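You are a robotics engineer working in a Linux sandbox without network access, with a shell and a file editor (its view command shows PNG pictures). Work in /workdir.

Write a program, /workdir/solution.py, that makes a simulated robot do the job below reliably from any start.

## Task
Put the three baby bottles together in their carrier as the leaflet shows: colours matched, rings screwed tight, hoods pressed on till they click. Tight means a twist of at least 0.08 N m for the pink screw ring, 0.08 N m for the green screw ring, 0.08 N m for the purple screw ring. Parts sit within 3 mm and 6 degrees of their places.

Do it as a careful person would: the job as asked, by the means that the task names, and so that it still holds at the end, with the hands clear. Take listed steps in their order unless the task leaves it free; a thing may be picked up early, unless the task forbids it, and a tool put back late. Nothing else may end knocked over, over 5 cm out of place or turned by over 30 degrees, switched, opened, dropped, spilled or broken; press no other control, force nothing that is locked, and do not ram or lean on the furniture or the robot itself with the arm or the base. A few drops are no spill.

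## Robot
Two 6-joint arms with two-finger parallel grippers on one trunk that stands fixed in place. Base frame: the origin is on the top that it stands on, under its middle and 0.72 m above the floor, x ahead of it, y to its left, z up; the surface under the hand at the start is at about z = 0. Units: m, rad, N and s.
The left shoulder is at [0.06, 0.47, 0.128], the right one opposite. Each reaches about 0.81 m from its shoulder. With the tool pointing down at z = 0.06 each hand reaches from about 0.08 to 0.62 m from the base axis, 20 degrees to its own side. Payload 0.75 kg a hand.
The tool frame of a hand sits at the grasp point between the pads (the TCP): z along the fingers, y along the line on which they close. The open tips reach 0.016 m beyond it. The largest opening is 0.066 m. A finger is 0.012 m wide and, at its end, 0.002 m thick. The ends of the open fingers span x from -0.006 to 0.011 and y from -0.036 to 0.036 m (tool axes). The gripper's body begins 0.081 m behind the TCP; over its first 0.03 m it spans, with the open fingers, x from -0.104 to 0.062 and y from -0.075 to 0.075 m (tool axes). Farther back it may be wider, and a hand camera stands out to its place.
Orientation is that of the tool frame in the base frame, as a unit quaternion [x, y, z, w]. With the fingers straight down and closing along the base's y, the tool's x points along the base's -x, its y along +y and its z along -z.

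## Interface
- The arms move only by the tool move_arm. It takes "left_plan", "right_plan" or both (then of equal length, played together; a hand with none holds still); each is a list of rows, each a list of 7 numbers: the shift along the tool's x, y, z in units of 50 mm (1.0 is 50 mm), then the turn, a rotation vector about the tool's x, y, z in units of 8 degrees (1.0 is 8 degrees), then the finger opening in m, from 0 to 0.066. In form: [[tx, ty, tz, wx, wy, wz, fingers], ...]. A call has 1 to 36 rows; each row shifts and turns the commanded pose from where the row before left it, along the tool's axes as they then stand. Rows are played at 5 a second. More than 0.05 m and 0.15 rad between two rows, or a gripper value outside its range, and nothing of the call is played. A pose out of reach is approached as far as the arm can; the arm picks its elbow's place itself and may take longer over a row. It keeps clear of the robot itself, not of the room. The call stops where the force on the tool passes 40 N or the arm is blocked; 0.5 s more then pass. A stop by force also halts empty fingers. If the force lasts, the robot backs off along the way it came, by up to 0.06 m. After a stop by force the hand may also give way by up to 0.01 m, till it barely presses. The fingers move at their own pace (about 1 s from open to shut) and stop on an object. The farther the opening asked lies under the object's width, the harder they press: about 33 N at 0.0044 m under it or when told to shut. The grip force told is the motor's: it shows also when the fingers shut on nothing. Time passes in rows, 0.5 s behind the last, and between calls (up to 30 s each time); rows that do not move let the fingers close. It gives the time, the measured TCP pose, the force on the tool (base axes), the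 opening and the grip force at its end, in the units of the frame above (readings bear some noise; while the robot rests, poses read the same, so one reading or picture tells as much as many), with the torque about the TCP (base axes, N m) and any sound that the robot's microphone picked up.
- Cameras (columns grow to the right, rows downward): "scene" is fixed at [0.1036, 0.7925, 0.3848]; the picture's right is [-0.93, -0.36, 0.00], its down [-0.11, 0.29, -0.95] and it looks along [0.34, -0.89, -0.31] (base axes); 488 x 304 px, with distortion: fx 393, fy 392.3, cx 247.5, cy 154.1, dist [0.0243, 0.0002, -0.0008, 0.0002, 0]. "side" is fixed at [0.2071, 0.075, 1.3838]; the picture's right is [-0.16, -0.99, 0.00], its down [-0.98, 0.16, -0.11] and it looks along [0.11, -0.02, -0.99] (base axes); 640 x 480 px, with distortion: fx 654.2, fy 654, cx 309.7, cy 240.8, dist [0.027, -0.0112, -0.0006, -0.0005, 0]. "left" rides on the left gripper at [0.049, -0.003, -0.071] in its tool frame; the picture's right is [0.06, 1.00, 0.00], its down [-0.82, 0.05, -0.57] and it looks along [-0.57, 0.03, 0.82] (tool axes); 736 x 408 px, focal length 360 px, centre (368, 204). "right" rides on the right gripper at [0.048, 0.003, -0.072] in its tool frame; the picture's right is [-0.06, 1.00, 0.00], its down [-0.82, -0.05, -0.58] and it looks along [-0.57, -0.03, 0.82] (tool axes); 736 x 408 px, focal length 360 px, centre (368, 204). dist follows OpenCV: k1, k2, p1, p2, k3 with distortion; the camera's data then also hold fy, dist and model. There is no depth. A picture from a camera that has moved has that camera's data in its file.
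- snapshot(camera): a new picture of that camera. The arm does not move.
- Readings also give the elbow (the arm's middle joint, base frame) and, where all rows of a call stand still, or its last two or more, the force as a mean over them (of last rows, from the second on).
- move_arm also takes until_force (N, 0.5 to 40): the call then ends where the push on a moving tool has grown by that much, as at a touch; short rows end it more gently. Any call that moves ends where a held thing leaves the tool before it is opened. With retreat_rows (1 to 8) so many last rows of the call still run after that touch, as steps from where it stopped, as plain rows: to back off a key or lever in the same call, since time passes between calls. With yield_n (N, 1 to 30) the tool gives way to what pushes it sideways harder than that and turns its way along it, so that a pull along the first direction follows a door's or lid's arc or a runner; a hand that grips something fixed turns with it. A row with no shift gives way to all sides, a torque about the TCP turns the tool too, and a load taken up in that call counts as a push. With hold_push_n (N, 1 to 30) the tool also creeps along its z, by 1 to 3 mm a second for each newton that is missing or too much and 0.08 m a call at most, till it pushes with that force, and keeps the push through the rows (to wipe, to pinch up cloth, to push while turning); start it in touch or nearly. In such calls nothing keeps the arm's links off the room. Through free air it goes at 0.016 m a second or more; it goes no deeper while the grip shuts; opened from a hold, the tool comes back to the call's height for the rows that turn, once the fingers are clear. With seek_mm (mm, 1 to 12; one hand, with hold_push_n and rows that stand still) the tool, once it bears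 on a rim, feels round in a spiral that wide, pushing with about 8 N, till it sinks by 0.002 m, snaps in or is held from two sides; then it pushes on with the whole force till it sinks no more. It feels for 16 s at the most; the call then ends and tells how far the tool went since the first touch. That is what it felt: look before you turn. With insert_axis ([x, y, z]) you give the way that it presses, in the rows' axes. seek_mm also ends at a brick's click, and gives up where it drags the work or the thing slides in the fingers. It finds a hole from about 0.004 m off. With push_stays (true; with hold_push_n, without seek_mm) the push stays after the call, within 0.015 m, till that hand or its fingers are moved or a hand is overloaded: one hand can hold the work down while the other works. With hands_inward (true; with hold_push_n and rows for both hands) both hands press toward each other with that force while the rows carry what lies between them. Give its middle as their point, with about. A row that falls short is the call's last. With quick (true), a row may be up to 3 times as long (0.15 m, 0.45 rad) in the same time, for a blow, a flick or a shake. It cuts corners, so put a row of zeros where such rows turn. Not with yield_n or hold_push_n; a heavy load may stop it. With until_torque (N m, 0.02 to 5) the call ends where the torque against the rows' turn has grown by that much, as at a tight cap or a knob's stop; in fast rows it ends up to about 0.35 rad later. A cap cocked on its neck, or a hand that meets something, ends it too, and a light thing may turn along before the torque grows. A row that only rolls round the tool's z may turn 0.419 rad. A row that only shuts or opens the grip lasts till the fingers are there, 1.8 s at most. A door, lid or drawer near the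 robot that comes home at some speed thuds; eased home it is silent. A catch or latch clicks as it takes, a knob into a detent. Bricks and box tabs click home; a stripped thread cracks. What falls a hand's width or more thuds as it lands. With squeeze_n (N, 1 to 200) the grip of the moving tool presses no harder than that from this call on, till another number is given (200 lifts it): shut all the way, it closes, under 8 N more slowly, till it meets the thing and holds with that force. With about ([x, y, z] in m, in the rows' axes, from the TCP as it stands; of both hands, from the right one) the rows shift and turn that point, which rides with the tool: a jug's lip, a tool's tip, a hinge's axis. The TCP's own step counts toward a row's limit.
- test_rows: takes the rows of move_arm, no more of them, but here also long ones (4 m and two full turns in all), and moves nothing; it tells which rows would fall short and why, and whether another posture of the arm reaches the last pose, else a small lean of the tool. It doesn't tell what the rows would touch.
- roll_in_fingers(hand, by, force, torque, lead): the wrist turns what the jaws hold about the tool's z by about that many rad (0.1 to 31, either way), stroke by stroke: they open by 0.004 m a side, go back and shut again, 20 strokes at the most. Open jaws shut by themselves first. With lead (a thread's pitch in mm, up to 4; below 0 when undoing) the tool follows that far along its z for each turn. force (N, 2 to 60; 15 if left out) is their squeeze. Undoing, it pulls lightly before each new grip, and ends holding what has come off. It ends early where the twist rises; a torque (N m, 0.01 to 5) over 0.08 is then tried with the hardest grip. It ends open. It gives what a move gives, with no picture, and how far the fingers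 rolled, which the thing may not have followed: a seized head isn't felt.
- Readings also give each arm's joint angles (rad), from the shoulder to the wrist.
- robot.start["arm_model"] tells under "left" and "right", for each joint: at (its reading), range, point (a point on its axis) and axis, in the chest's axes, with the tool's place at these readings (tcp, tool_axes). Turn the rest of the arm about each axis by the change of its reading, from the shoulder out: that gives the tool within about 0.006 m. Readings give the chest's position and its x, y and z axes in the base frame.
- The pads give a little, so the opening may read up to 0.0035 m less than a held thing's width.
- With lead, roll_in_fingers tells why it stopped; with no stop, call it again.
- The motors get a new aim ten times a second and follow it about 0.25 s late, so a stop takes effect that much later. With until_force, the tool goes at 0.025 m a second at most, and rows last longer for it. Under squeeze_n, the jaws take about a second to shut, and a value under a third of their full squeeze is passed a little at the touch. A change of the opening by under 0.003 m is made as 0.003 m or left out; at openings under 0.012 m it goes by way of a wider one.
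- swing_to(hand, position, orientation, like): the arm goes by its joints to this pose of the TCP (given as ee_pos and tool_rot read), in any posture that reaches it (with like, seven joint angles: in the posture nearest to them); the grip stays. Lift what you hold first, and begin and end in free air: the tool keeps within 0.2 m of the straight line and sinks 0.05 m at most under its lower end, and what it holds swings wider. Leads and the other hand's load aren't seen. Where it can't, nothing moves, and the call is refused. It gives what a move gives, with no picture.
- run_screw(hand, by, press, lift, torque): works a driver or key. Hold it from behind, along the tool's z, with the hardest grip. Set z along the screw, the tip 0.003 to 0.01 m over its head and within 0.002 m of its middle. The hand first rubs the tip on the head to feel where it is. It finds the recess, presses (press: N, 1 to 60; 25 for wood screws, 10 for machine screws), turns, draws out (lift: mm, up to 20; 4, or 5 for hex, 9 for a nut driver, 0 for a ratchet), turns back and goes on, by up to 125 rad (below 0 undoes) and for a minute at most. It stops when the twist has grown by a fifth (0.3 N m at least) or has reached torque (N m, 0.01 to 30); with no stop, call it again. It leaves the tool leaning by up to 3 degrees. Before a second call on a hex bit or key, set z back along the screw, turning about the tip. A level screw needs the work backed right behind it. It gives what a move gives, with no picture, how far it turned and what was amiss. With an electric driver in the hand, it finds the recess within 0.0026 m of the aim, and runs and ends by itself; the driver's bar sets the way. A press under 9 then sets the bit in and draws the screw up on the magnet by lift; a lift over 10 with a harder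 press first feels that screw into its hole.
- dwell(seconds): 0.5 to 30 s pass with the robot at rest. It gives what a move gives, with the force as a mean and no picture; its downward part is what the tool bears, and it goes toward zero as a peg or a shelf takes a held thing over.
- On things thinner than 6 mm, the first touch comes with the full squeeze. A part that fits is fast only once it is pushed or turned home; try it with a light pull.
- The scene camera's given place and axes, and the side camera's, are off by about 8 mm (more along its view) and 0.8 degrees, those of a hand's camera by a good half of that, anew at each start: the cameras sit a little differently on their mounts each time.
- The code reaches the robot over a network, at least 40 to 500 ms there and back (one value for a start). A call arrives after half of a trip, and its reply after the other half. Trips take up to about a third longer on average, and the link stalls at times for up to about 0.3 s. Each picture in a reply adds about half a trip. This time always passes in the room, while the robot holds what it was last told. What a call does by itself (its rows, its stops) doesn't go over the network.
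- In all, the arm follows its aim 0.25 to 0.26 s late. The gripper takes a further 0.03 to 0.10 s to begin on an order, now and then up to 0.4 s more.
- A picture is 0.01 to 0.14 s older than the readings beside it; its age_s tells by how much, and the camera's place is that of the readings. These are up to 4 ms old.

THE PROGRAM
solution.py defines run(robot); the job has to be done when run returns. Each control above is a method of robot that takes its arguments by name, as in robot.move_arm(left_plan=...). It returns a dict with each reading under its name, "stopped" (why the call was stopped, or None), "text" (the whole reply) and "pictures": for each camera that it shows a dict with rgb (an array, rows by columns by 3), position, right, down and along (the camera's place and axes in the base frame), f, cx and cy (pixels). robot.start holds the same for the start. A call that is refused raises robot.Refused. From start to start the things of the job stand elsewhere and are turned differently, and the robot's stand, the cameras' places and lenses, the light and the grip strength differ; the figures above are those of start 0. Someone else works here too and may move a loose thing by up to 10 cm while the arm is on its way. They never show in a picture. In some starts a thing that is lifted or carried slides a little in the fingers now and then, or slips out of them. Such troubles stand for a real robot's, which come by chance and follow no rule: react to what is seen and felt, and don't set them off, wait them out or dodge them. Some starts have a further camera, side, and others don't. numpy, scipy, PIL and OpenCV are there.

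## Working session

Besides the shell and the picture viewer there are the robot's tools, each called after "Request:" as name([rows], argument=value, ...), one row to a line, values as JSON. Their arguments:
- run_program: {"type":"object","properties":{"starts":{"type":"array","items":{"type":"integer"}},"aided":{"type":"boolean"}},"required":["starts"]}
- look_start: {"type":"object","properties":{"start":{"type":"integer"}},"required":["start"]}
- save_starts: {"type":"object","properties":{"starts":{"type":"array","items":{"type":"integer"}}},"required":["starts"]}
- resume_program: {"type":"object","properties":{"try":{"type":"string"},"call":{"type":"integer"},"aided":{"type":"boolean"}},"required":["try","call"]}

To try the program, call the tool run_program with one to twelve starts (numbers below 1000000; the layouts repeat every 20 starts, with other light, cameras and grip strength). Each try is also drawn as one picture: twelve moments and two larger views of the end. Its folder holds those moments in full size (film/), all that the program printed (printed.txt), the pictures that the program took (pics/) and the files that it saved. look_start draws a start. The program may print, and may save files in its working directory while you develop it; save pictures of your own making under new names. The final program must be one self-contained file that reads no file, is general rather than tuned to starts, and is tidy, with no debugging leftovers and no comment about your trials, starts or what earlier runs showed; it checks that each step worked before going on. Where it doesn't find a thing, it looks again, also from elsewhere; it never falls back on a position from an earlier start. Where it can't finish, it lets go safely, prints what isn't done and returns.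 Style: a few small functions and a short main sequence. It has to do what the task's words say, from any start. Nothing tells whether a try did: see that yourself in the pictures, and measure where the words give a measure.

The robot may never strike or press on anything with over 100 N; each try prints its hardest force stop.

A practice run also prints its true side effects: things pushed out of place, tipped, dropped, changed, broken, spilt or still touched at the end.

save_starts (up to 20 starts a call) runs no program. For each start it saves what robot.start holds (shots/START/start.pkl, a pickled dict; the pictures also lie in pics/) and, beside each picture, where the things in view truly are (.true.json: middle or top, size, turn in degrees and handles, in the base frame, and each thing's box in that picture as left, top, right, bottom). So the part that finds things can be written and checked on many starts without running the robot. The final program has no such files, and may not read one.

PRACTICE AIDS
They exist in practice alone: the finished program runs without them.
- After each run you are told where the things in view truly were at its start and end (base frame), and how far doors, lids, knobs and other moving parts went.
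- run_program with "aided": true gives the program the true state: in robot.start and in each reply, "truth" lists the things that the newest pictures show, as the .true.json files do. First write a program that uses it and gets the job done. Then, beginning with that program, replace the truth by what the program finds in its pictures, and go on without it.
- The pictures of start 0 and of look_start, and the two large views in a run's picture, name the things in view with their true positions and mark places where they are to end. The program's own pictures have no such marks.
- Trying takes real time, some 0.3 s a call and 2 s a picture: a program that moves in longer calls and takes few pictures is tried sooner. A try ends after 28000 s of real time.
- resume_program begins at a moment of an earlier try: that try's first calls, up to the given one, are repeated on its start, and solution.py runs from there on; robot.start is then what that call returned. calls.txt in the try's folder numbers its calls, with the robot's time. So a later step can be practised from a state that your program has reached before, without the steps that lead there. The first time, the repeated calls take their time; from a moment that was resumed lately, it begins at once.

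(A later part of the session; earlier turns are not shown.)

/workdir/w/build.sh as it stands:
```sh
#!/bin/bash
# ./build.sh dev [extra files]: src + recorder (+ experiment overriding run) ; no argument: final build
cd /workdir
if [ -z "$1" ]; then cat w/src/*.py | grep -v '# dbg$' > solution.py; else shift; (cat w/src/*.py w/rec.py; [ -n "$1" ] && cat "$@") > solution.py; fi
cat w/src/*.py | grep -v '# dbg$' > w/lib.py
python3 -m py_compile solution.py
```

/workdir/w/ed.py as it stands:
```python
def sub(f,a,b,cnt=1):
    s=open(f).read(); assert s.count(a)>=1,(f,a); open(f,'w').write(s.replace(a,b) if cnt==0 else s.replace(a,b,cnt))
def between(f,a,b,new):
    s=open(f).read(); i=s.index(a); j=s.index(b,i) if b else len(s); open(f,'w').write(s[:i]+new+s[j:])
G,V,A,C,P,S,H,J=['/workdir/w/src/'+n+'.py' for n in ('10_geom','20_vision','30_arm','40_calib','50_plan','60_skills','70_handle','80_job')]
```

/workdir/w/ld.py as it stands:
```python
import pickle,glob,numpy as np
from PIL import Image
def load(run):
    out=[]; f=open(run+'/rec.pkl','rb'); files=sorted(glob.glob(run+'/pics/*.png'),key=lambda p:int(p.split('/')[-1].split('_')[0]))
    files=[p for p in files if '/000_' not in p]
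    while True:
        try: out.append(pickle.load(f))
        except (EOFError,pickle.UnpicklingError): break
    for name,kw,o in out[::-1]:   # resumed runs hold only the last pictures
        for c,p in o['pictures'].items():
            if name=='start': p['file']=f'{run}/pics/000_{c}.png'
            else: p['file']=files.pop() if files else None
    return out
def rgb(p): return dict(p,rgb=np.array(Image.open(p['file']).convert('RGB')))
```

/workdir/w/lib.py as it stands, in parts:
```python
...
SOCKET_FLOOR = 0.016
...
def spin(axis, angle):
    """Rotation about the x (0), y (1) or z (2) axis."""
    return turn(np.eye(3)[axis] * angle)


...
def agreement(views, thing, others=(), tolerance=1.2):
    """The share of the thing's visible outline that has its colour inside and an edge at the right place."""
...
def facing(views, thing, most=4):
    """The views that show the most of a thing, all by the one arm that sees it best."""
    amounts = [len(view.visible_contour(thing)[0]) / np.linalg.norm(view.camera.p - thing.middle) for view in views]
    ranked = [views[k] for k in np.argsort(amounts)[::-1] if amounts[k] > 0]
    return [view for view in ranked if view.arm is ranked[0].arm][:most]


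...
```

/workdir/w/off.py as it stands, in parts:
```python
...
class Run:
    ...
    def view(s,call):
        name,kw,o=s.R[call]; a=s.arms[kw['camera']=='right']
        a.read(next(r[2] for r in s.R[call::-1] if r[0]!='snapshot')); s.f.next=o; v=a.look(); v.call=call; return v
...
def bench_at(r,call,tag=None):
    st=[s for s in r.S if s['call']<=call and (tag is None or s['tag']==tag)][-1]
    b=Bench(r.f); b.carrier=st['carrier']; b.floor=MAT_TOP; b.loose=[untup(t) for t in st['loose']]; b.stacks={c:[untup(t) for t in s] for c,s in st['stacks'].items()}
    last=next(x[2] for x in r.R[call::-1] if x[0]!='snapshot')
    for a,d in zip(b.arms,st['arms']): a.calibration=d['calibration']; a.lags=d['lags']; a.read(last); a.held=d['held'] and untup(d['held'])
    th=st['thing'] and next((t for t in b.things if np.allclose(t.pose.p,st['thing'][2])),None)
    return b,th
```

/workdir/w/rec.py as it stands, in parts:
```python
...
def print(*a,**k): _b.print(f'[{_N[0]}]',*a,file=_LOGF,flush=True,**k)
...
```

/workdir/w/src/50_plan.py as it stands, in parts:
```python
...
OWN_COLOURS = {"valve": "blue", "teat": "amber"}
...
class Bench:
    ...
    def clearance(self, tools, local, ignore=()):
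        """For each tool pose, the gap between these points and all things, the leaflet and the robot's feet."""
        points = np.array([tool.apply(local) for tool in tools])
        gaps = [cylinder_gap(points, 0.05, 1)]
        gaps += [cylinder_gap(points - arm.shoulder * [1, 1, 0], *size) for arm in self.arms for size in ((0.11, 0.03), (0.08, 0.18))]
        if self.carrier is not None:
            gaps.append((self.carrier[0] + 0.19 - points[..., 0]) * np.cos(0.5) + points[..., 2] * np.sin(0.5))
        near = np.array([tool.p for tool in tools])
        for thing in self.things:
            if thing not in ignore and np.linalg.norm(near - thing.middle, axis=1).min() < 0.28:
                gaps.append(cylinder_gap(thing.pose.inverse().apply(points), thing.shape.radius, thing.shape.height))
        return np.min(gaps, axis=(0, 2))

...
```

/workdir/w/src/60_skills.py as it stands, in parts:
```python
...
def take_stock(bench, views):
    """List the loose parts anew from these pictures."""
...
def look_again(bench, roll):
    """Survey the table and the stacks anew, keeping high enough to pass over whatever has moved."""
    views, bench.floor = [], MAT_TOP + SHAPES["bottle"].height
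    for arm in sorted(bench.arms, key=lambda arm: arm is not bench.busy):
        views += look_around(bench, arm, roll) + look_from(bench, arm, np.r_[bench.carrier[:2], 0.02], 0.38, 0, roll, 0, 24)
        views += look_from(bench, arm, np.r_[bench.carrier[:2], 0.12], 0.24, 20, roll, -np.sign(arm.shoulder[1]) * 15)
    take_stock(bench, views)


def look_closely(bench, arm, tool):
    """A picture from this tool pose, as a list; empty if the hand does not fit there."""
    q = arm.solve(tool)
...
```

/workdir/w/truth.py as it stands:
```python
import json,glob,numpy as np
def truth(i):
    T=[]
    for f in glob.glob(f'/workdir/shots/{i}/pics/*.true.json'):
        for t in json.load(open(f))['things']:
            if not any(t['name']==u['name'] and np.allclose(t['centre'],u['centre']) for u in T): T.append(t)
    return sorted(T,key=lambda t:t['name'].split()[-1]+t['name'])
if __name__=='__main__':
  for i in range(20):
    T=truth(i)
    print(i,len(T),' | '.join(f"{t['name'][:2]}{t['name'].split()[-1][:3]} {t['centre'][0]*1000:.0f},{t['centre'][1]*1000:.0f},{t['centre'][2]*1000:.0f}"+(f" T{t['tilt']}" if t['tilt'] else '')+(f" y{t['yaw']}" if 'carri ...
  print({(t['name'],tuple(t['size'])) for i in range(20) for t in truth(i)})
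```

```bash
cd /workdir/w; python3 - <<'E'
from ed import *
sub(P,'''            gaps.append((self.carrier[0] + 0.19 - points[..., 0]) * np.cos(0.5) + points[..., 2] * np.sin(0.5))
''','''            leaflet = (self.carrier[0] + 0.19 - points[..., 0]) * np.cos(0.5) + points[..., 2] * np.sin(0.5)
            plate = abs((points - [*self.carrier[:2], 0]) @ spin(2, self.carrier[2])) - [0.045, 0.135, SOCKET_FLOOR]
            gaps += [leaflet, plate.max(2)]
''')
sub(S,'''-np.sign(arm.shoulder[1]) * 15)
    take_stock(bench, views)
''','''-np.sign(arm.shoulder[1]) * 15)
    for stack in bench.stacks.values():
        while stack[-1].kind in OWN_COLOURS and agreement(facing(views, stack[-1]), stack[-1], stack[:-1], 3) < 0.08:
            stack.pop()
    take_stock(bench, views)
''')
E
./build.sh dev; cat > t.py <<'E'
from off import *
for d in ('029_start16','026_start12','026_start17','026_start14'):
  r=Run(d)
  for st in [s for s in r.S if s['tag']=='stock'][1:][-13::3]:
    b,_=bench_at(r,st['call'],'stock'); views=[r.view(c) for c in st['views']]
    print(d,st['call'],[[f"{p.kind[0]}{agreement(facing(views,p),p,s[:k+2],3):.2f}" for k,p in enumerate(s[2:]) if p.kind in OWN_COLOURS]+[s[-1].kind] for s in b.stacks.values()])
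E
python3 t.py; (OMP_NUM_THREADS=1 python3 t_plan.py 0 1 2 3 4 5 6 7 8 9 & OMP_NUM_THREADS=1 python3 t_plan.py 10 11 12 13 14 15 16 17 18 19; wait) | sed 's/([0-9.]*)//g'
```

```text
029_start16 499 [['v0.02', 't0.93', 'teat'], ['v0.94', 'valve'], ['v0.00', 't0.96', 'teat']]
029_start16 622 [['v0.02', 't0.90', 'teat'], ['v0.94', 'valve'], ['v0.00', 't0.95', 'teat']]
029_start16 755 [['v0.00', 't0.01', 'teat'], ['v0.93', 'valve'], ['v0.00', 't0.93', 'teat']]
029_start16 982 [['v0.04', 't0.01', 'teat'], ['v0.00', 't0.96', 'teat'], ['v0.01', 't0.93', 'teat']]
029_start16 1304 [['v0.00', 't0.01', 'teat'], ['v0.00', 't0.36', 'ring'], ['v0.00', 't0.96', 'teat']]
026_start12 254 [['v0.95', 'valve'], ['bottle'], ['bottle']]
026_start17 211 [['bottle'], ['bottle'], ['bottle']]
026_start17 364 [['v0.96', 'valve'], ['v0.96', 'valve'], ['bottle']]
026_start17 453 [['v0.97', 'valve'], ['v0.97', 'valve'], ['bottle']]
026_start14 251 [['v0.96', 'valve'], ['bottle'], ['bottle']]
0 b:l24 b:l12 b:l0 v:l12 v:l0 v:r18 t:r12 t:l0 t:r0 r:r0l0 r:r-16 r:r0 h:r0l0 h:r12 h:r0 10
1 b:l24 b:l12 b:l0 v:r12 v:l0 v:l0r0 t:r12 t:l0 t:r0 r:r0l0 r:r-16 r:r0 h:r0l0 h:r12 h:r0 12
2 b:l6r0 b:l12 b:l0 v:r6 v:l0 v:r12 t:r-8 t:l6 t:r0 r:r0l0 r:r-16 r:r0 h:r6l0 h:r12 h:r0 9
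3 b:l24 b:l12 b:l0 v:l12 v:l0 v:l0r12 t:r-8 t:l6 t:r0 r:r0l0 r:r-16 r:r0 h:r0l0 h:r12 h:r0 13
4 b:l24 b:l12 b:l0 v:r12 v:l0 v:r24 t:r-8 t:l0 t:r0 r:r-8l0 r:r12 r:r0 h:r-8l0 h:r12 h:r0 16
5 b:l24 b:l12 b:l0 v:r12 v:l0 v:r0 t:r12 t:l24 t:r0 r:r0l0 r:r12 r:r0 h:r0l0 h:r12 h:r0 14
6 b:l24 b:l12 b:l0 v:r-8 v:l0 v:l6r0 t:r-8 t:l0 t:r-8 r:r6l0 r:r12 r:r0 h:r0l0 h:r12 h:r0 14
7 b:l24 b:l12 b:l0 v:l12 v:l0 v:l12r0 t:r12 t:l0 t:r18 r:r0l0 r:r12 r:r0 h:r0l0 h:r12 h:r0 14
8 b:l0r0 b:l12 b:l0 v:l12 v:l0 v:l30 t:r12 t:l0 t:r0 r:r0l0 r:r-16 r:r0 h:r6l0 h:r12 h:r0 14
9 b:l0r0 b:l0r0 b:l12 v:r-8 v:r-8 v:r0 t:r0 t:r6 t:r-8 r:r6 r:r0 r:r6 h:r12 h:r0 h:r0 5
10 b:l0r0 b:l12 b:l0 v:r12 v:l0 v:l0r0 t:r18 t:l0 t:r0 r:r0l0 r:r12 r:r0 h:r6l0 h:r12 h:r0 16
11 b:l6 b:l0 b:l6 v:l-8 v:l0 v:l12 t:l0 t:l0 t:l12 r:r0l0 r:r0l0 r:r12 h:r0l0 h:r0l0 h:r12 15
12 b:l0r0 b:l12 b:l0 v:r12 v:l0 v:l0r0 t:r12 t:l0 t:l0r0 r:r0l0 r:r12 r:r0 h:r0l0 h:r12 h:r0 16
13 b:l0r0 b:l12 b:l0 v:r12 v:l0 v:l0r0 t:r12 t:l-8 t:r0 r:r0l0 r:r12 r:r0 h:r0l0 h:r12 h:r6 15
14 b:l24 b:l12 b:l0 v:l12 v:l0 v:r0 t:r12 t:l0 t:l0r0 r:r0l0 r:r-16 r:r0 h:r0l0 h:r12 h:r0 13
15 b:l24 b:l12 b:l0 v:r12 v:l0 v:l0r0 t:r12 t:l0 t:r-8 r:r0l0 r:r12 r:r0 h:r0l0 h:r12 h:r0 12
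16 b:l24 b:l12 b:l0 v:r6 v:l0 v:l0r6 t:r-8 t:l0 t:r0 r:r0l0 r:r-16 r:r0 h:r-8l0 h:r12 h:r0 15
17 b:l0r0 b:l12 b:l0 v:l12 v:l0 v:l6r0 t:l18 t:l0 t:r6 r:r0l0 r:r12 r:r0 h:r6l0 h:r12 h:r0 14
18 b:l24 b:l12 b:l0 v:l12 v:l0 v:l30 t:r12 t:l0 t:r0 r:r0l0 r:r-16 r:r0 h:r0l0 h:r12 h:r0 14
19 b:l24 b:l12 b:l0 v:l12 v:l0 v:l0r0 t:r12 t:l0 t:r0 r:r0l0 r:r12 r:r0 h:r0l0 h:r12 h:r0 12
```

```bash
cd /workdir; wc -l w/src/*.py; ls runs | tail -20
```

```text
  210 w/src/10_geom.py
  301 w/src/20_vision.py
  218 w/src/30_arm.py
  125 w/src/40_calib.py
  258 w/src/50_plan.py
  136 w/src/60_skills.py
  284 w/src/70_handle.py
   94 w/src/80_job.py
 1626 total
024_start10
024_start11
024_start2
024_start3
024_start4
024_start5
024_start6
024_start7
024_start8
024_start9
025_start5
026_start12
026_start13
026_start14
026_start15
026_start16
026_start17
027_start16
028_start16
029_start16
```

```bash
cd /workdir/w; cat src/10_geom.py src/20_vision.py
```

```text
"""Assemble three baby bottles in their carrier: bottles, valves, teats, screw rings, hoods.

The hand cameras do all the seeing. Each arm first calibrates itself on the carrier's sockets and on
its own fingers; after that every part is located by fitting its outline, on the table and in the hand.
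Units are metres and radians, except where a name says degrees.
"""
import itertools
from dataclasses import dataclass, replace

import cv2
import numpy as np
from scipy.spatial.transform import Rotation

UP = np.array([0.0, 0.0, 1.0])
COLOURS = ("pink", "green", "purple")
HUES = {"pink": 348, "green": 105, "purple": 265, "blue": 200, "amber": 38}
MAT_TOP = 0.008
SOCKET_FLOOR = 0.016
SOCKET_PITCH = 0.088
WIDE_OPEN = 0.066


class Trouble(Exception):
    """A step did not work; the message says what was seen or felt."""


# ---------------------------------------------------------------- geometry

def unit(v):
    return v / (np.linalg.norm(v, axis=-1, keepdims=True) + 1e-12)


def turn(vector):
    return cv2.Rodrigues(np.asarray(vector, float))[0]


def rotvec(R):
    return Rotation.from_matrix(R).as_rotvec()


def spin(axis, angle):
    """Rotation about the x (0), y (1) or z (2) axis."""
    return turn(np.eye(3)[axis] * angle)


def angle_between(a, b):
    return np.arctan2(np.linalg.norm(np.cross(a, b)), np.dot(a, b))


def swing(a, b):
    """The smallest rotation that takes direction a to direction b."""
    normal = np.cross(a, b)
    if np.linalg.norm(normal) < 1e-9:
        normal = np.cross(a, [0.6, 0.8, 0.0])
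    return turn(unit(normal) * angle_between(a, b))


@dataclass
class Pose:
    p: np.ndarray
    R: np.ndarray

    def __matmul__(self, other):
        return Pose(self.p + self.R @ other.p, self.R @ other.R)

    def inverse(self):
        return Pose(-self.R.T @ self.p, self.R.T)

    def apply(self, points):
        return points @ self.R.T + self.p

    def shifted(self, offset):
        return Pose(self.p + offset, self.R)

    def twist_to(self, other):
        return np.r_[other.p - self.p, rotvec(other.R @ self.R.T)]

    def twisted(self, twist):
        return Pose(self.p + twist[:3], turn(twist[3:]) @ self.R)

    @property
    def axis(self):
        return self.R[:, 2]


def upright(point):
    return Pose(np.array(point, float), np.eye(3))


class Shape:
    """A turned part, given by its profile: (radius, height) in mm, from the foot up the outside."""

    CELL = 0.00025

    def __init__(self, profile, creases=(), step=0.002):
        self.profile = np.array(profile, float) / 1000
        self.radius, self.height = self.profile.max(0)
        edge = np.diff(self.profile, axis=0)
        normal = unit(edge[:, ::-1] * [1, -1])
        circles, walls = [], []
        for i, (r, h) in enumerate(self.profile[:-1]):
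            if i > 0 and r > 0 and edge[i - 1, 0] * edge[i, 1] > edge[i - 1, 1] * edge[i, 0]:
                n = int(2 * np.pi * r / step)
                circles += [(r, h, (k + 0.5) * 2 * np.pi / n, *normal[i - 1], *normal[i], i in creases) for k in range(n)]
            if normal[i, 0] > 0.05:
                n = max(1, round(np.hypot(*edge[i]) / step))
                walls += [(*(self.profile[i] + edge[i] * (k + 0.5) / n), *normal[i], side) for k in range(n) for side in (1, -1)]
        self.circles, self.walls = np.array(circles).T, np.array(walls).T
        section = np.zeros((480, 320), np.uint8)
        corners = np.round((self.profile / self.CELL + [160, 20]) * 16).astype(np.int32)
        cv2.fillPoly(section, [corners], 1, shift=4)
        section[:, :160] = section[:, 160:][:, ::-1]
        self.section = cv2.erode(section, np.ones((3, 3), np.uint8))[:, 160:] > 0

    def contour(self, eye):
        """Points, tangents and outward normals of the edges seen from eye, and which are outline."""
        rho, azimuth = np.hypot(eye[0], eye[1]) + 1e-9, np.arctan2(eye[1], eye[0])
        r, h, a, nr0, nh0, nr1, nh1, crease = self.circles
        front0 = nr0 * (rho * np.cos(a) - r) + nh0 * (eye[2] - h) > 0
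        front1 = nr1 * (rho * np.cos(a) - r) + nh1 * (eye[2] - h) > 0
        outline = front0 != front1
        on_circles = np.array([r, h, a, nr0 + nr1, nh0 + nh1, 0 * r + 1, outline])[:, outline | (front0 & (crease > 0))]
        r, h, nr, nh, side = self.walls
        cosine = (nr * r + nh * (h - eye[2])) / (nr * rho)
        on_walls = np.array([r, h, side * np.arccos(np.clip(cosine, -1, 1)), nr, nh, 0 * r, 0 * r + 1])[:, abs(cosine) < 1]
        r, h, a, nr, nh, round_, outline = np.hstack([on_circles, on_walls])[..., None]
        out = np.hstack([np.cos(a + azimuth), np.sin(a + azimuth), 0 * a])
        tangents = np.where(round_ > 0, np.cross(UP, out), UP * nr - out * nh)
        return out * r + UP * h, tangents, out * nr + UP * nh, outline[:, 0] > 0

    def hides(self, points, eye):
        """Which points (in the part's frame) the part hides from eye."""
        way = unit(eye - points)
        span = np.hypot(self.radius, self.height / 2)
        to_middle = UP * self.height / 2 - points
        nearest = (to_middle * way).sum(1)
        hidden = (to_middle ** 2).sum(1) - nearest ** 2 < span ** 2
        reach = np.maximum(nearest[hidden] - span, 0.001)[:, None] + np.arange(0, 2 * span, 0.0013)
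        path = points[hidden, None] + way[hidden, None] * reach[..., None]
        column = np.minimum(np.hypot(path[..., 0], path[..., 1]) / self.CELL + 0.5, 159).astype(int)
        row = np.clip(path[..., 2] / self.CELL + 20.5, 0, 479).astype(int)
        hidden[hidden] = self.section[row, column].any(1)
        return hidden

    def farthest(self, directions):
        """The part's farthest points in these directions, all in its own frame."""
        level = directions * [1, 1, 0]
        corner = self.profile[np.argmax(np.stack([np.linalg.norm(level, axis=-1), directions[..., 2]], -1) @ self.profile.T, -1)]
        return unit(level) * corner[..., :1] + UP * corner[..., 1:]

    def resting(self, spot, tilt, heading):
        """The part's pose with its middle over spot and its lowest point level with it, tilted toward heading (degrees)."""
        R = spin(2, np.radians(heading)) @ spin(1, np.radians(tilt))
        return Pose(spot - R[:, 2] * [1, 1, 0] * self.height / 2 - UP * (R[2] @ self.farthest(-R[2])), R)

    def radius_at(self, height):
        row = self.section[int(np.clip(height, 0.001, self.height - 0.001) / self.CELL) + 20]
        return (np.nonzero(row)[0].max() + 1) * self.CELL


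SHAPES = {
    "socket": Shape([(26.6, 0), (31.4, 0), (31.4, 27.8), (27.6, 27.8), (26.5, 25.4), (26.6, 0.1)], (2,), 0.003),
    "bottle": Shape([(0, 0), (23.3, 0), (26, 3), (26, 76.8), (24.5, 83), (21, 87.5), (19.9, 89), (19.55, 104.1), (16.3, 104.1),
                     (16.3, 88), (0, 88)], (7, 8), 0.0025),
    "valve": Shape([(0, 0), (14.1, 0), (15.9, 2), (15.9, 11.3), (19.1, 11.3), (19.2, 14.4), (7, 14.4), (7, 24), (6, 25.4), (0, 25.4)],
                   (5, 8), 0.0012),
    "teat": Shape([(0, 0), (18.9, 0), (19.2, 3.4), (14.35, 3.4), (14.35, 13.8), (12.5, 19.5), (8.65, 24), (5.2, 29.2), (6, 36.6),
                   (4.05, 41), (0, 41)], (2, 9), 0.0012),
    "ring": Shape([(21, 0), (24.4, 0), (24.9, 15.8), (20.7, 17), (20.8, 22.7), (15, 22.7), (15, 18), (21, 18), (21, 0.1)], (4, 5), 0.0015),
    "hood": Shape([(0, 0), (24.4, 0), (24.4, 27.7), (21.9, 37.9), (14, 44.5), (0, 46.3)], (), 0.001),
}


@dataclass(eq=False)
class Thing:
    kind: str
    colour: str
    pose: Pose  # of the middle of its foot
    hold: Pose = None  # the same in the tool frame, while a hand holds it
    squash: float = 1.0  # what the fingers leave of its width along its y

    @property
    def shape(self):
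        return SHAPES[self.kind]

    @property
    def name(self):
        return f"{self.colour} {self.kind}"

    @property
    def middle(self):
        return self.point(self.shape.height / 2)

    @property
    def tilt(self):
        """Of its axis from upright, in degrees."""
        return np.degrees(angle_between(self.pose.axis, UP))

    def point(self, height):
        return self.pose.p + self.pose.axis * height

    def farthest(self, directions):
        return self.pose.apply(self.shape.farthest(directions @ self.pose.R))

    def to_base(self, points):
        return self.pose.apply(points * [1, self.squash, 1])

    def from_base(self, points):
        return self.pose.inverse().apply(points) / [1, self.squash, 1]


# ---------------------------------------------------------------- pictures

# The visible outline of a finger in the tool frame; y counts from the pad.
FINGER_OUTLINE = np.array([[17.3, 22.3, -30], [8.18, 2.19, 15.8], [6.61, 0.06, 15.8], [-1.41, -0.05, 15.6], [-19.8, 5.12, -35]]) / 1000


def finger_outline(opening, side):
    return (FINGER_OUTLINE + [0, opening / 2, 0]) * [1, side, 1]


class View:
    """A hand camera's picture, with the joint readings and finger opening that go with it."""

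    def __init__(self, picture, arm, joints, opening):
        self.arm, self.joints, self.opening = arm, joints, opening
        self.focal, self.centre = picture["f"], np.array([picture["cx"], picture["cy"]]) - 0.5
        image = cv2.GaussianBlur(picture["rgb"].astype(np.float32), (0, 0), 0.7)
        pixels = image[::4, ::4].reshape(-1, 3)
        pixels = pixels[(pixels.mean(1) > 50) & (pixels.max(1) < 252)]
        chroma, grey = pixels / pixels.mean(1, keepdims=True), np.ones(3)
        for tolerance in (0.2, 0.1, 0.05):
            greyish = abs(chroma - grey).max(1) < tolerance
            grey = np.median(chroma[greyish], 0) if greyish.sum() > 100 else grey
        self.image = (image / grey).astype(np.float32)
        self.vivid = 2 * self.image - self.image.mean(2, keepdims=True)
        self.size = np.array(image.shape[1::-1])
        self.tints = {}
        self.call = _N[0]  # dbg
        self.relocate()

    def relocate(self):
        """Take over the arm's present calibration."""
        self.tool = self.arm.tool_at(self.joints)
        self.camera = self.tool @ self.arm.mount()
        self.free = np.ones(self.size[::-1], np.uint8)
        for side in (1, -1):
            outline = finger_outline(self.opening, side)
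            root = np.array([[-0.028, side * (self.opening / 2 + 0.007), -0.06], [0.02, side * 0.2, -0.06], [0.021, side * 0.2, -0.03]])
            corners = self.project(self.tool.apply(np.vstack([outline, root])))
            cv2.fillPoly(self.free, [np.round(corners).astype(np.int32)], 0)
        self.free = cv2.erode(self.free, np.ones((7, 7), np.uint8), borderType=cv2.BORDER_CONSTANT, borderValue=0) > 0

    def project(self, points):
        local = (points - self.camera.p) @ self.camera.R
        return local[..., :2] / np.maximum(local[..., 2:], 1e-3) * self.focal + self.centre

    def ray(self, pixel):
        return unit(self.camera.R @ np.r_[(pixel - self.centre) / self.focal, 1])

    def lookup(self, layer, pixels):
        index = np.clip(np.round(pixels), 0, self.size - 1).astype(int)
        return layer[index[..., 1], index[..., 0]]

    def tint(self, colour):
        """How surely each pixel has this colour, from 0 to 255."""
        if colour not in self.tints:
            hue, saturation, value = cv2.split(cv2.cvtColor(self.image, cv2.COLOR_RGB2HSV))
            vivid = np.clip((saturation * value / (value + 15) - 0.09) / 0.12, 0, 1)
            alike = np.clip((32 - abs((hue - HUES[colour] + 180) % 360 - 180)) / 10, 0, 1)
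            self.tints[colour] = (255 * vivid * alike).astype(np.uint8)
        return self.tints[colour]

    def slopes(self, points, normals):
        """How far each point's image moves along its normal when the point moves."""
        local = (points - self.camera.p) @ self.camera.R
        inward = -(normals * local[:, :2]).sum(1) / local[:, 2]
        return np.column_stack([normals, inward]) @ self.camera.R.T * (self.focal / local[:, 2:])

    def visible_contour(self, thing, others=()):
        """The thing's edges that nothing hides: points, pixels, outward normals, outline flags."""
        local, tangents, normals, outline = thing.shape.contour(thing.from_base(self.camera.p))
        points = thing.to_base(local)
        pixels = self.project(points)
        keep = self.lookup(self.free, pixels) & (points[:, 2] > -0.01)
        for body in (thing, *others):
            keep[keep] = ~body.shape.hides(body.from_base(points[keep]), body.from_base(self.camera.p))
        points, pixels = points[keep], pixels[keep]
        across = unit(self.project(thing.to_base((local + 1e-4 * tangents)[keep])) - pixels)[:, ::-1] * [1, -1]
        outward = self.project(thing.to_base((local + 1e-4 * normals)[keep])) - pixels
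        return points, pixels, across * np.sign((across * outward).sum(1))[:, None], outline[keep]


def scan(layer, pixels, normals, offsets):
    """Profiles of an image layer across edges."""
    total = 0
    for along in (-1.5, 0, 1.5):
        spots = (pixels + along * normals[:, ::-1] * [1, -1])[:, None] + normals[:, None] * offsets[:, None]
        spots = spots.astype(np.float32)
        total = total + cv2.remap(layer, spots[..., 0], spots[..., 1], cv2.INTER_LINEAR, borderMode=cv2.BORDER_REPLICATE) / 3
    return total


def strongest(steps, offsets, window):
    """Offset and height of each profile's best peak, favouring those near the middle."""
    rows = np.arange(len(steps))
    k = np.clip(np.argmax(steps * np.exp(-0.5 * (offsets / window) ** 2), 1), 1, len(offsets) - 2)
    for _ in range(2):
        k = np.clip(k + np.argmax([steps[rows, k - 1], steps[rows, k], steps[rows, k + 1]], 0) - 1, 1, len(offsets) - 2)
    before, peak, after = steps[rows, k - 1], steps[rows, k], steps[rows, k + 1]
    fine = np.clip((before - after) / (2 * np.minimum(before - 2 * peak + after, -1e-6)), -1, 1)
    return offsets[k] + (offsets[1] - offsets[0]) * fine, peak * (peak >= np.maximum(before, after))


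def edge_options(view, thing, window, others=()):
    """Where the thing's edges might be, up to window pixels off its contour.

    Gives the contour's points, pixels and normals, and for each a few shifts with their likelihoods.
    """
    points, pixels, normals, _ = view.visible_contour(thing, others)
    if len(points) == 0:
        return points, pixels, normals, np.zeros((0, 4)), np.zeros((0, 4))
    offsets = np.arange(-window - 5, window + 5.1, 0.5)
    profile = scan(view.vivid, pixels, normals, offsets)
    steps = np.linalg.norm(profile[:, 10:-8] - profile[:, 8:-10], axis=2)
    before, step, after = steps[:, :-2], steps[:, 1:-1], steps[:, 2:]
    shifts = offsets[10:-10] + 0.25 * (before - after) / np.minimum(before - 2 * step + after, -1e-6)
    tint = scan(view.tint(thing.colour), pixels, normals, offsets) / 255
    inside, outside = np.maximum(tint[:, :-20], tint[:, 6:-14]), tint[:, 14:-6]
    likely = ((step >= before) & (step > after)) * step ** 2 / (step ** 2 + 25) * (0.15 + 0.85 * inside) * (1 - 0.4 * outside)
    likely *= view.lookup(view.free, pixels[:, None] + normals[:, None] * offsets[10:-10, None])
    best = np.argsort(-likely, axis=1)[:, :4]
    return points, pixels, normals, np.take_along_axis(shifts, best, 1).clip(-99, 99), np.take_along_axis(likely, best, 1)


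def find_edges(view, thing, others=()):
    """Pair the contour of a well fitted thing with the picture's edges: points, pixels and normals."""
    points, pixels, normals, shifts, likely = edge_options(view, thing, 2, others)
    likely = likely * np.exp(-shifts ** 2 / 4)
    shift, found = np.take_along_axis(shifts, likely.argmax(1)[:, None], 1), likely.max(1) > 0.15
    return points[found], (pixels + normals * shift)[found], normals[found]


def misfit(view, points, pixels, normals):
    return ((view.project(points) - pixels) * normals).sum(1)


def robust_step(errors, jacobian, scale, drift, spread):
    """One Gauss-Newton step that discounts outliers and holds drift (from a prior) within its spread."""
    weighted = jacobian.T / (scale ** 2 + errors ** 2) / 4
    return -np.linalg.solve(weighted @ jacobian + np.diag(spread ** -2.0), weighted @ errors + drift / spread ** 2)


def best_twist(shifts, likely, jacobian, drift, spread, window, tries):
    """The small motion that lays a contour onto the most edges, climbed to from random guesses: (score, twist).

    Straying costs a little, so that a thing is taken to be where it was expected unless the edges say otherwise.
    """
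    random, usual = np.random.default_rng(0), spread / 5
    twists = random.normal(size=(tries, 6)) * spread
    reach = np.r_[0, random.uniform(0, 0.6 * window, tries - 1)]
    twists *= np.minimum(reach / np.sqrt(((twists @ jacobian.T) ** 2).mean(1)), 2)[:, None]
    products = jacobian[:, :, None] * jacobian[:, None]
    for decay in (0.6, 0.4, 0.3, 0.2, 0.1, 0.05, 0, 0):
        scale = (1 + reach * decay)[:, None, None].astype(np.float32)
        misses = (shifts - (twists @ jacobian.T)[..., None]).astype(np.float32)
        pull = likely / (scale + misses ** 2 / scale) ** 2
        stiffness = 3 / ((usual + decay * spread) ** 2 + (twists + drift) ** 2)
        normal = np.tensordot(pull.sum(2), products, 1) + stiffness[:, None] * np.eye(6)
        twists += np.linalg.solve(normal, ((pull * misses).sum(2) @ jacobian - (twists + drift) * stiffness)[..., None])[..., 0]
    misses = shifts - (twists @ jacobian.T)[..., None]
    scores = (likely * np.exp(-misses ** 2 / 1.5)).max(2).sum(1) - 2 * np.log1p(((twists + drift) / usual) ** 2).sum(1)
    return scores.max(), twists[scores.argmax()]


def fit(views, things, others, spread, window, restarts=0, pivot=None):
    """Move things, as one rigid group, onto their edges in the views.

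    spread is how far they may be off, along and about the pivot's axes; window is how far, in pixels, edges are sought.
    """
    first = pivot or Pose(np.mean([thing.middle for thing in things], 0), swing(UP, things[0].pose.axis))
    spread = np.array(spread)
    members = [first.inverse() @ thing.pose for thing in things]

    def move_to(group):
        for thing, member in zip(things, members):
            thing.pose = group @ member

    def twisted(group, twist):
        return group.twisted((twist.reshape(2, 3) @ first.R.T).ravel())

    def improved(group, size, tries):
        move_to(group)
        pieces = []
        for view, thing in itertools.product(views, things):
            points, _, normals, *options = edge_options(view, thing, round(size), [*others, *(t for t in things if t is not thing)])
            slopes = view.slopes(points, normals)
            pieces.append((*options, np.hstack([slopes @ first.R, np.cross(points - group.p, slopes) @ first.R])))
        edges = [np.vstack(part) for part in zip(*pieces)]
        if not edges or len(edges[0]) < 10:
            return -np.inf, group
        drift = (first.twist_to(group).reshape(2, 3) @ first.R).ravel()
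        score, twist = best_twist(*[part[::1 + len(part) * tries // 30000] for part in edges], drift, spread, size, tries)
        return score, twisted(group, twist)

    results = []
    for guess in [np.zeros(6), *np.random.default_rng(0).normal(size=(restarts, 6)) * spread]:
        group = twisted(first, guess)
        for size, tries in ((window, 60), (window / 2, 20), (3, 6), (2, 1)):
            score, group = improved(group, size, tries)
        results.append((score, group))
    move_to(max(results, key=lambda result: result[0])[1])


def agreement(views, thing, others=(), tolerance=1.2):
    """The share of the thing's visible outline that has its colour inside and an edge at the right place."""
    good = tried = 0
    for view in views:
        _, pixels, normals, outline = view.visible_contour(thing, others)
        pixels, normals = pixels[outline], normals[outline]
        if len(pixels) < 10:
            continue
        offsets = np.arange(-4, 4.1, 0.5)
        profile = scan(view.vivid, pixels, normals, offsets)
        shift, height = strongest(np.linalg.norm(profile[:, 2:] - profile[:, :-2], axis=2), offsets[1:-1], 2)
        coloured = scan(view.tint(thing.colour), pixels, normals, np.array([-6, -4, -2.5])).max(1) > 100
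        good += (coloured & (height > 4) & (abs(shift) < tolerance)).sum()
        tried += len(pixels)
    return good / (tried + 10)


def fit_any_way_up(views, thing, others):
    """Fit a thing that may stand, lean, lie or be upside down on the table about where it is; its agreement."""
    spot, results = np.r_[thing.middle[:2], MAT_TOP * 0.6], []
    for tilt, heading in [(0, 0), (180, 0), *itertools.product((35, 90, 125), range(0, 360, 45))]:
        thing.pose = thing.shape.resting(spot, tilt, heading)
        for size in (1, 0.4):
            fit(views, [thing], others, size * np.array([0.012, 0.012, 0.012, 0.35, 0.35, 0.01]), 20 * size)
        results.append((agreement(views, thing, others, 1.6), thing.pose))
    score, thing.pose = max(results, key=lambda result: result[0])
    return score


def template_scores(views, thing, places):
    """With thing shifted by each of these places: how well its colour ends at its outline, over all views."""
    total = count = 0
    angles = np.radians([-50, -10, 10, 50, 90, 130, 170, 190, 230, 270])[:, None, None]
    for view in views:
        sight = unit(places + thing.middle - view.camera.p)
        aside = unit(np.cross(sight, thing.pose.axis))
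        outward = np.cos(angles) * aside + np.sin(angles) * np.cross(aside, sight)
        rim = places + thing.farthest(outward)
        inner, outer = view.project(rim - 0.004 * outward), view.project(rim + 0.005 * outward)
        seen, tint = view.lookup(view.free, inner) & view.lookup(view.free, outer), view.tint(thing.colour)
        total += (seen * (view.lookup(tint, inner) / 255) * (1 - view.lookup(tint, outer) / 255)).sum(0)
        count += seen.sum(0)
    return total / (count + 4)


def best_places(places, scores, count, apart=0.02):
    """The highest local peaks of a score map."""
    scores, peaks = scores.copy(), []
    while len(peaks) < count and len(scores) and scores.max() > 0.2:
        peaks.append(places[scores.argmax()])
        scores[np.linalg.norm(places - peaks[-1], axis=1) < apart] = 0
    return peaks


def coloured_places(views, thing):
    """The places on the table that would put thing in a patch of its colour, if it were shifted by them."""
    x, y = np.meshgrid(np.arange(0.0, 0.7, 0.004), np.arange(-0.62, 0.62, 0.004))
    places = np.column_stack([x.ravel(), y.ravel(), np.full(x.size, MAT_TOP * 0.75)])
    votes, seen = np.zeros(len(places)), np.zeros(len(places))
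    for view in views:
        pixels = view.project(places + thing.middle)
        free = view.lookup(view.free, pixels)
        votes += free & (view.lookup(cv2.dilate(view.tint(thing.colour), np.ones((31, 31), np.uint8)), pixels) > 128)
        seen += free
    return places[votes > 0.5 * seen]


def facing(views, thing, most=4):
    """The views that show the most of a thing, all by the one arm that sees it best."""
    amounts = [len(view.visible_contour(thing)[0]) / np.linalg.norm(view.camera.p - thing.middle) for view in views]
    ranked = [views[k] for k in np.argsort(amounts)[::-1] if amounts[k] > 0]
    return [view for view in ranked if view.arm is ranked[0].arm][:most]


def filled(views, thing):
    """The share of a thing's axis that shows its colour, which tells a hood from a ring."""
    axis = np.array([thing.point(share * thing.shape.height) for share in (0.1, 0.3, 0.5, 0.7, 0.9)])
    tints = [view.lookup(view.tint(thing.colour), pixel) for view in views for pixel in view.project(axis) if view.lookup(view.free, pixel)]
    return np.mean(np.greater(tints, 100)) if tints else 0


def search(views, kind, colour, count, others, fallen=False):
    """Candidates for things of one kind and colour that stand on the table, or else rest on it anyhow: (agreement, thing)."""
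    ways = [(90, 0), (90, 45), (90, 90), (90, 135), (180, 0)] if fallen else [(0, 0)]
    models = [Thing(kind, colour, SHAPES[kind].resting(np.zeros(3), *way)) for way in ways]
    places, found = coloured_places(views, models[0]), []
    for other in others:
        places = places[np.linalg.norm((places - other.middle)[:, :2], axis=1) > other.shape.radius + 0.008]
    for place in best_places(places, np.max([template_scores(views, model, places) for model in models], 0), count + 2):
        thing = replace(models[0], pose=models[0].pose.shifted(place))
        best = facing(views, thing)
        if fallen:
            fit_any_way_up(best, thing, others)
        else:
            fit(best, [thing], others, (0.01, 0.01, 0.004, 0.25, 0.25, 0.01), 10)
        found.append((agreement(best, thing, others, 1.6) * (filled(best, thing) if kind == "hood" else 1), thing))
    return found
```

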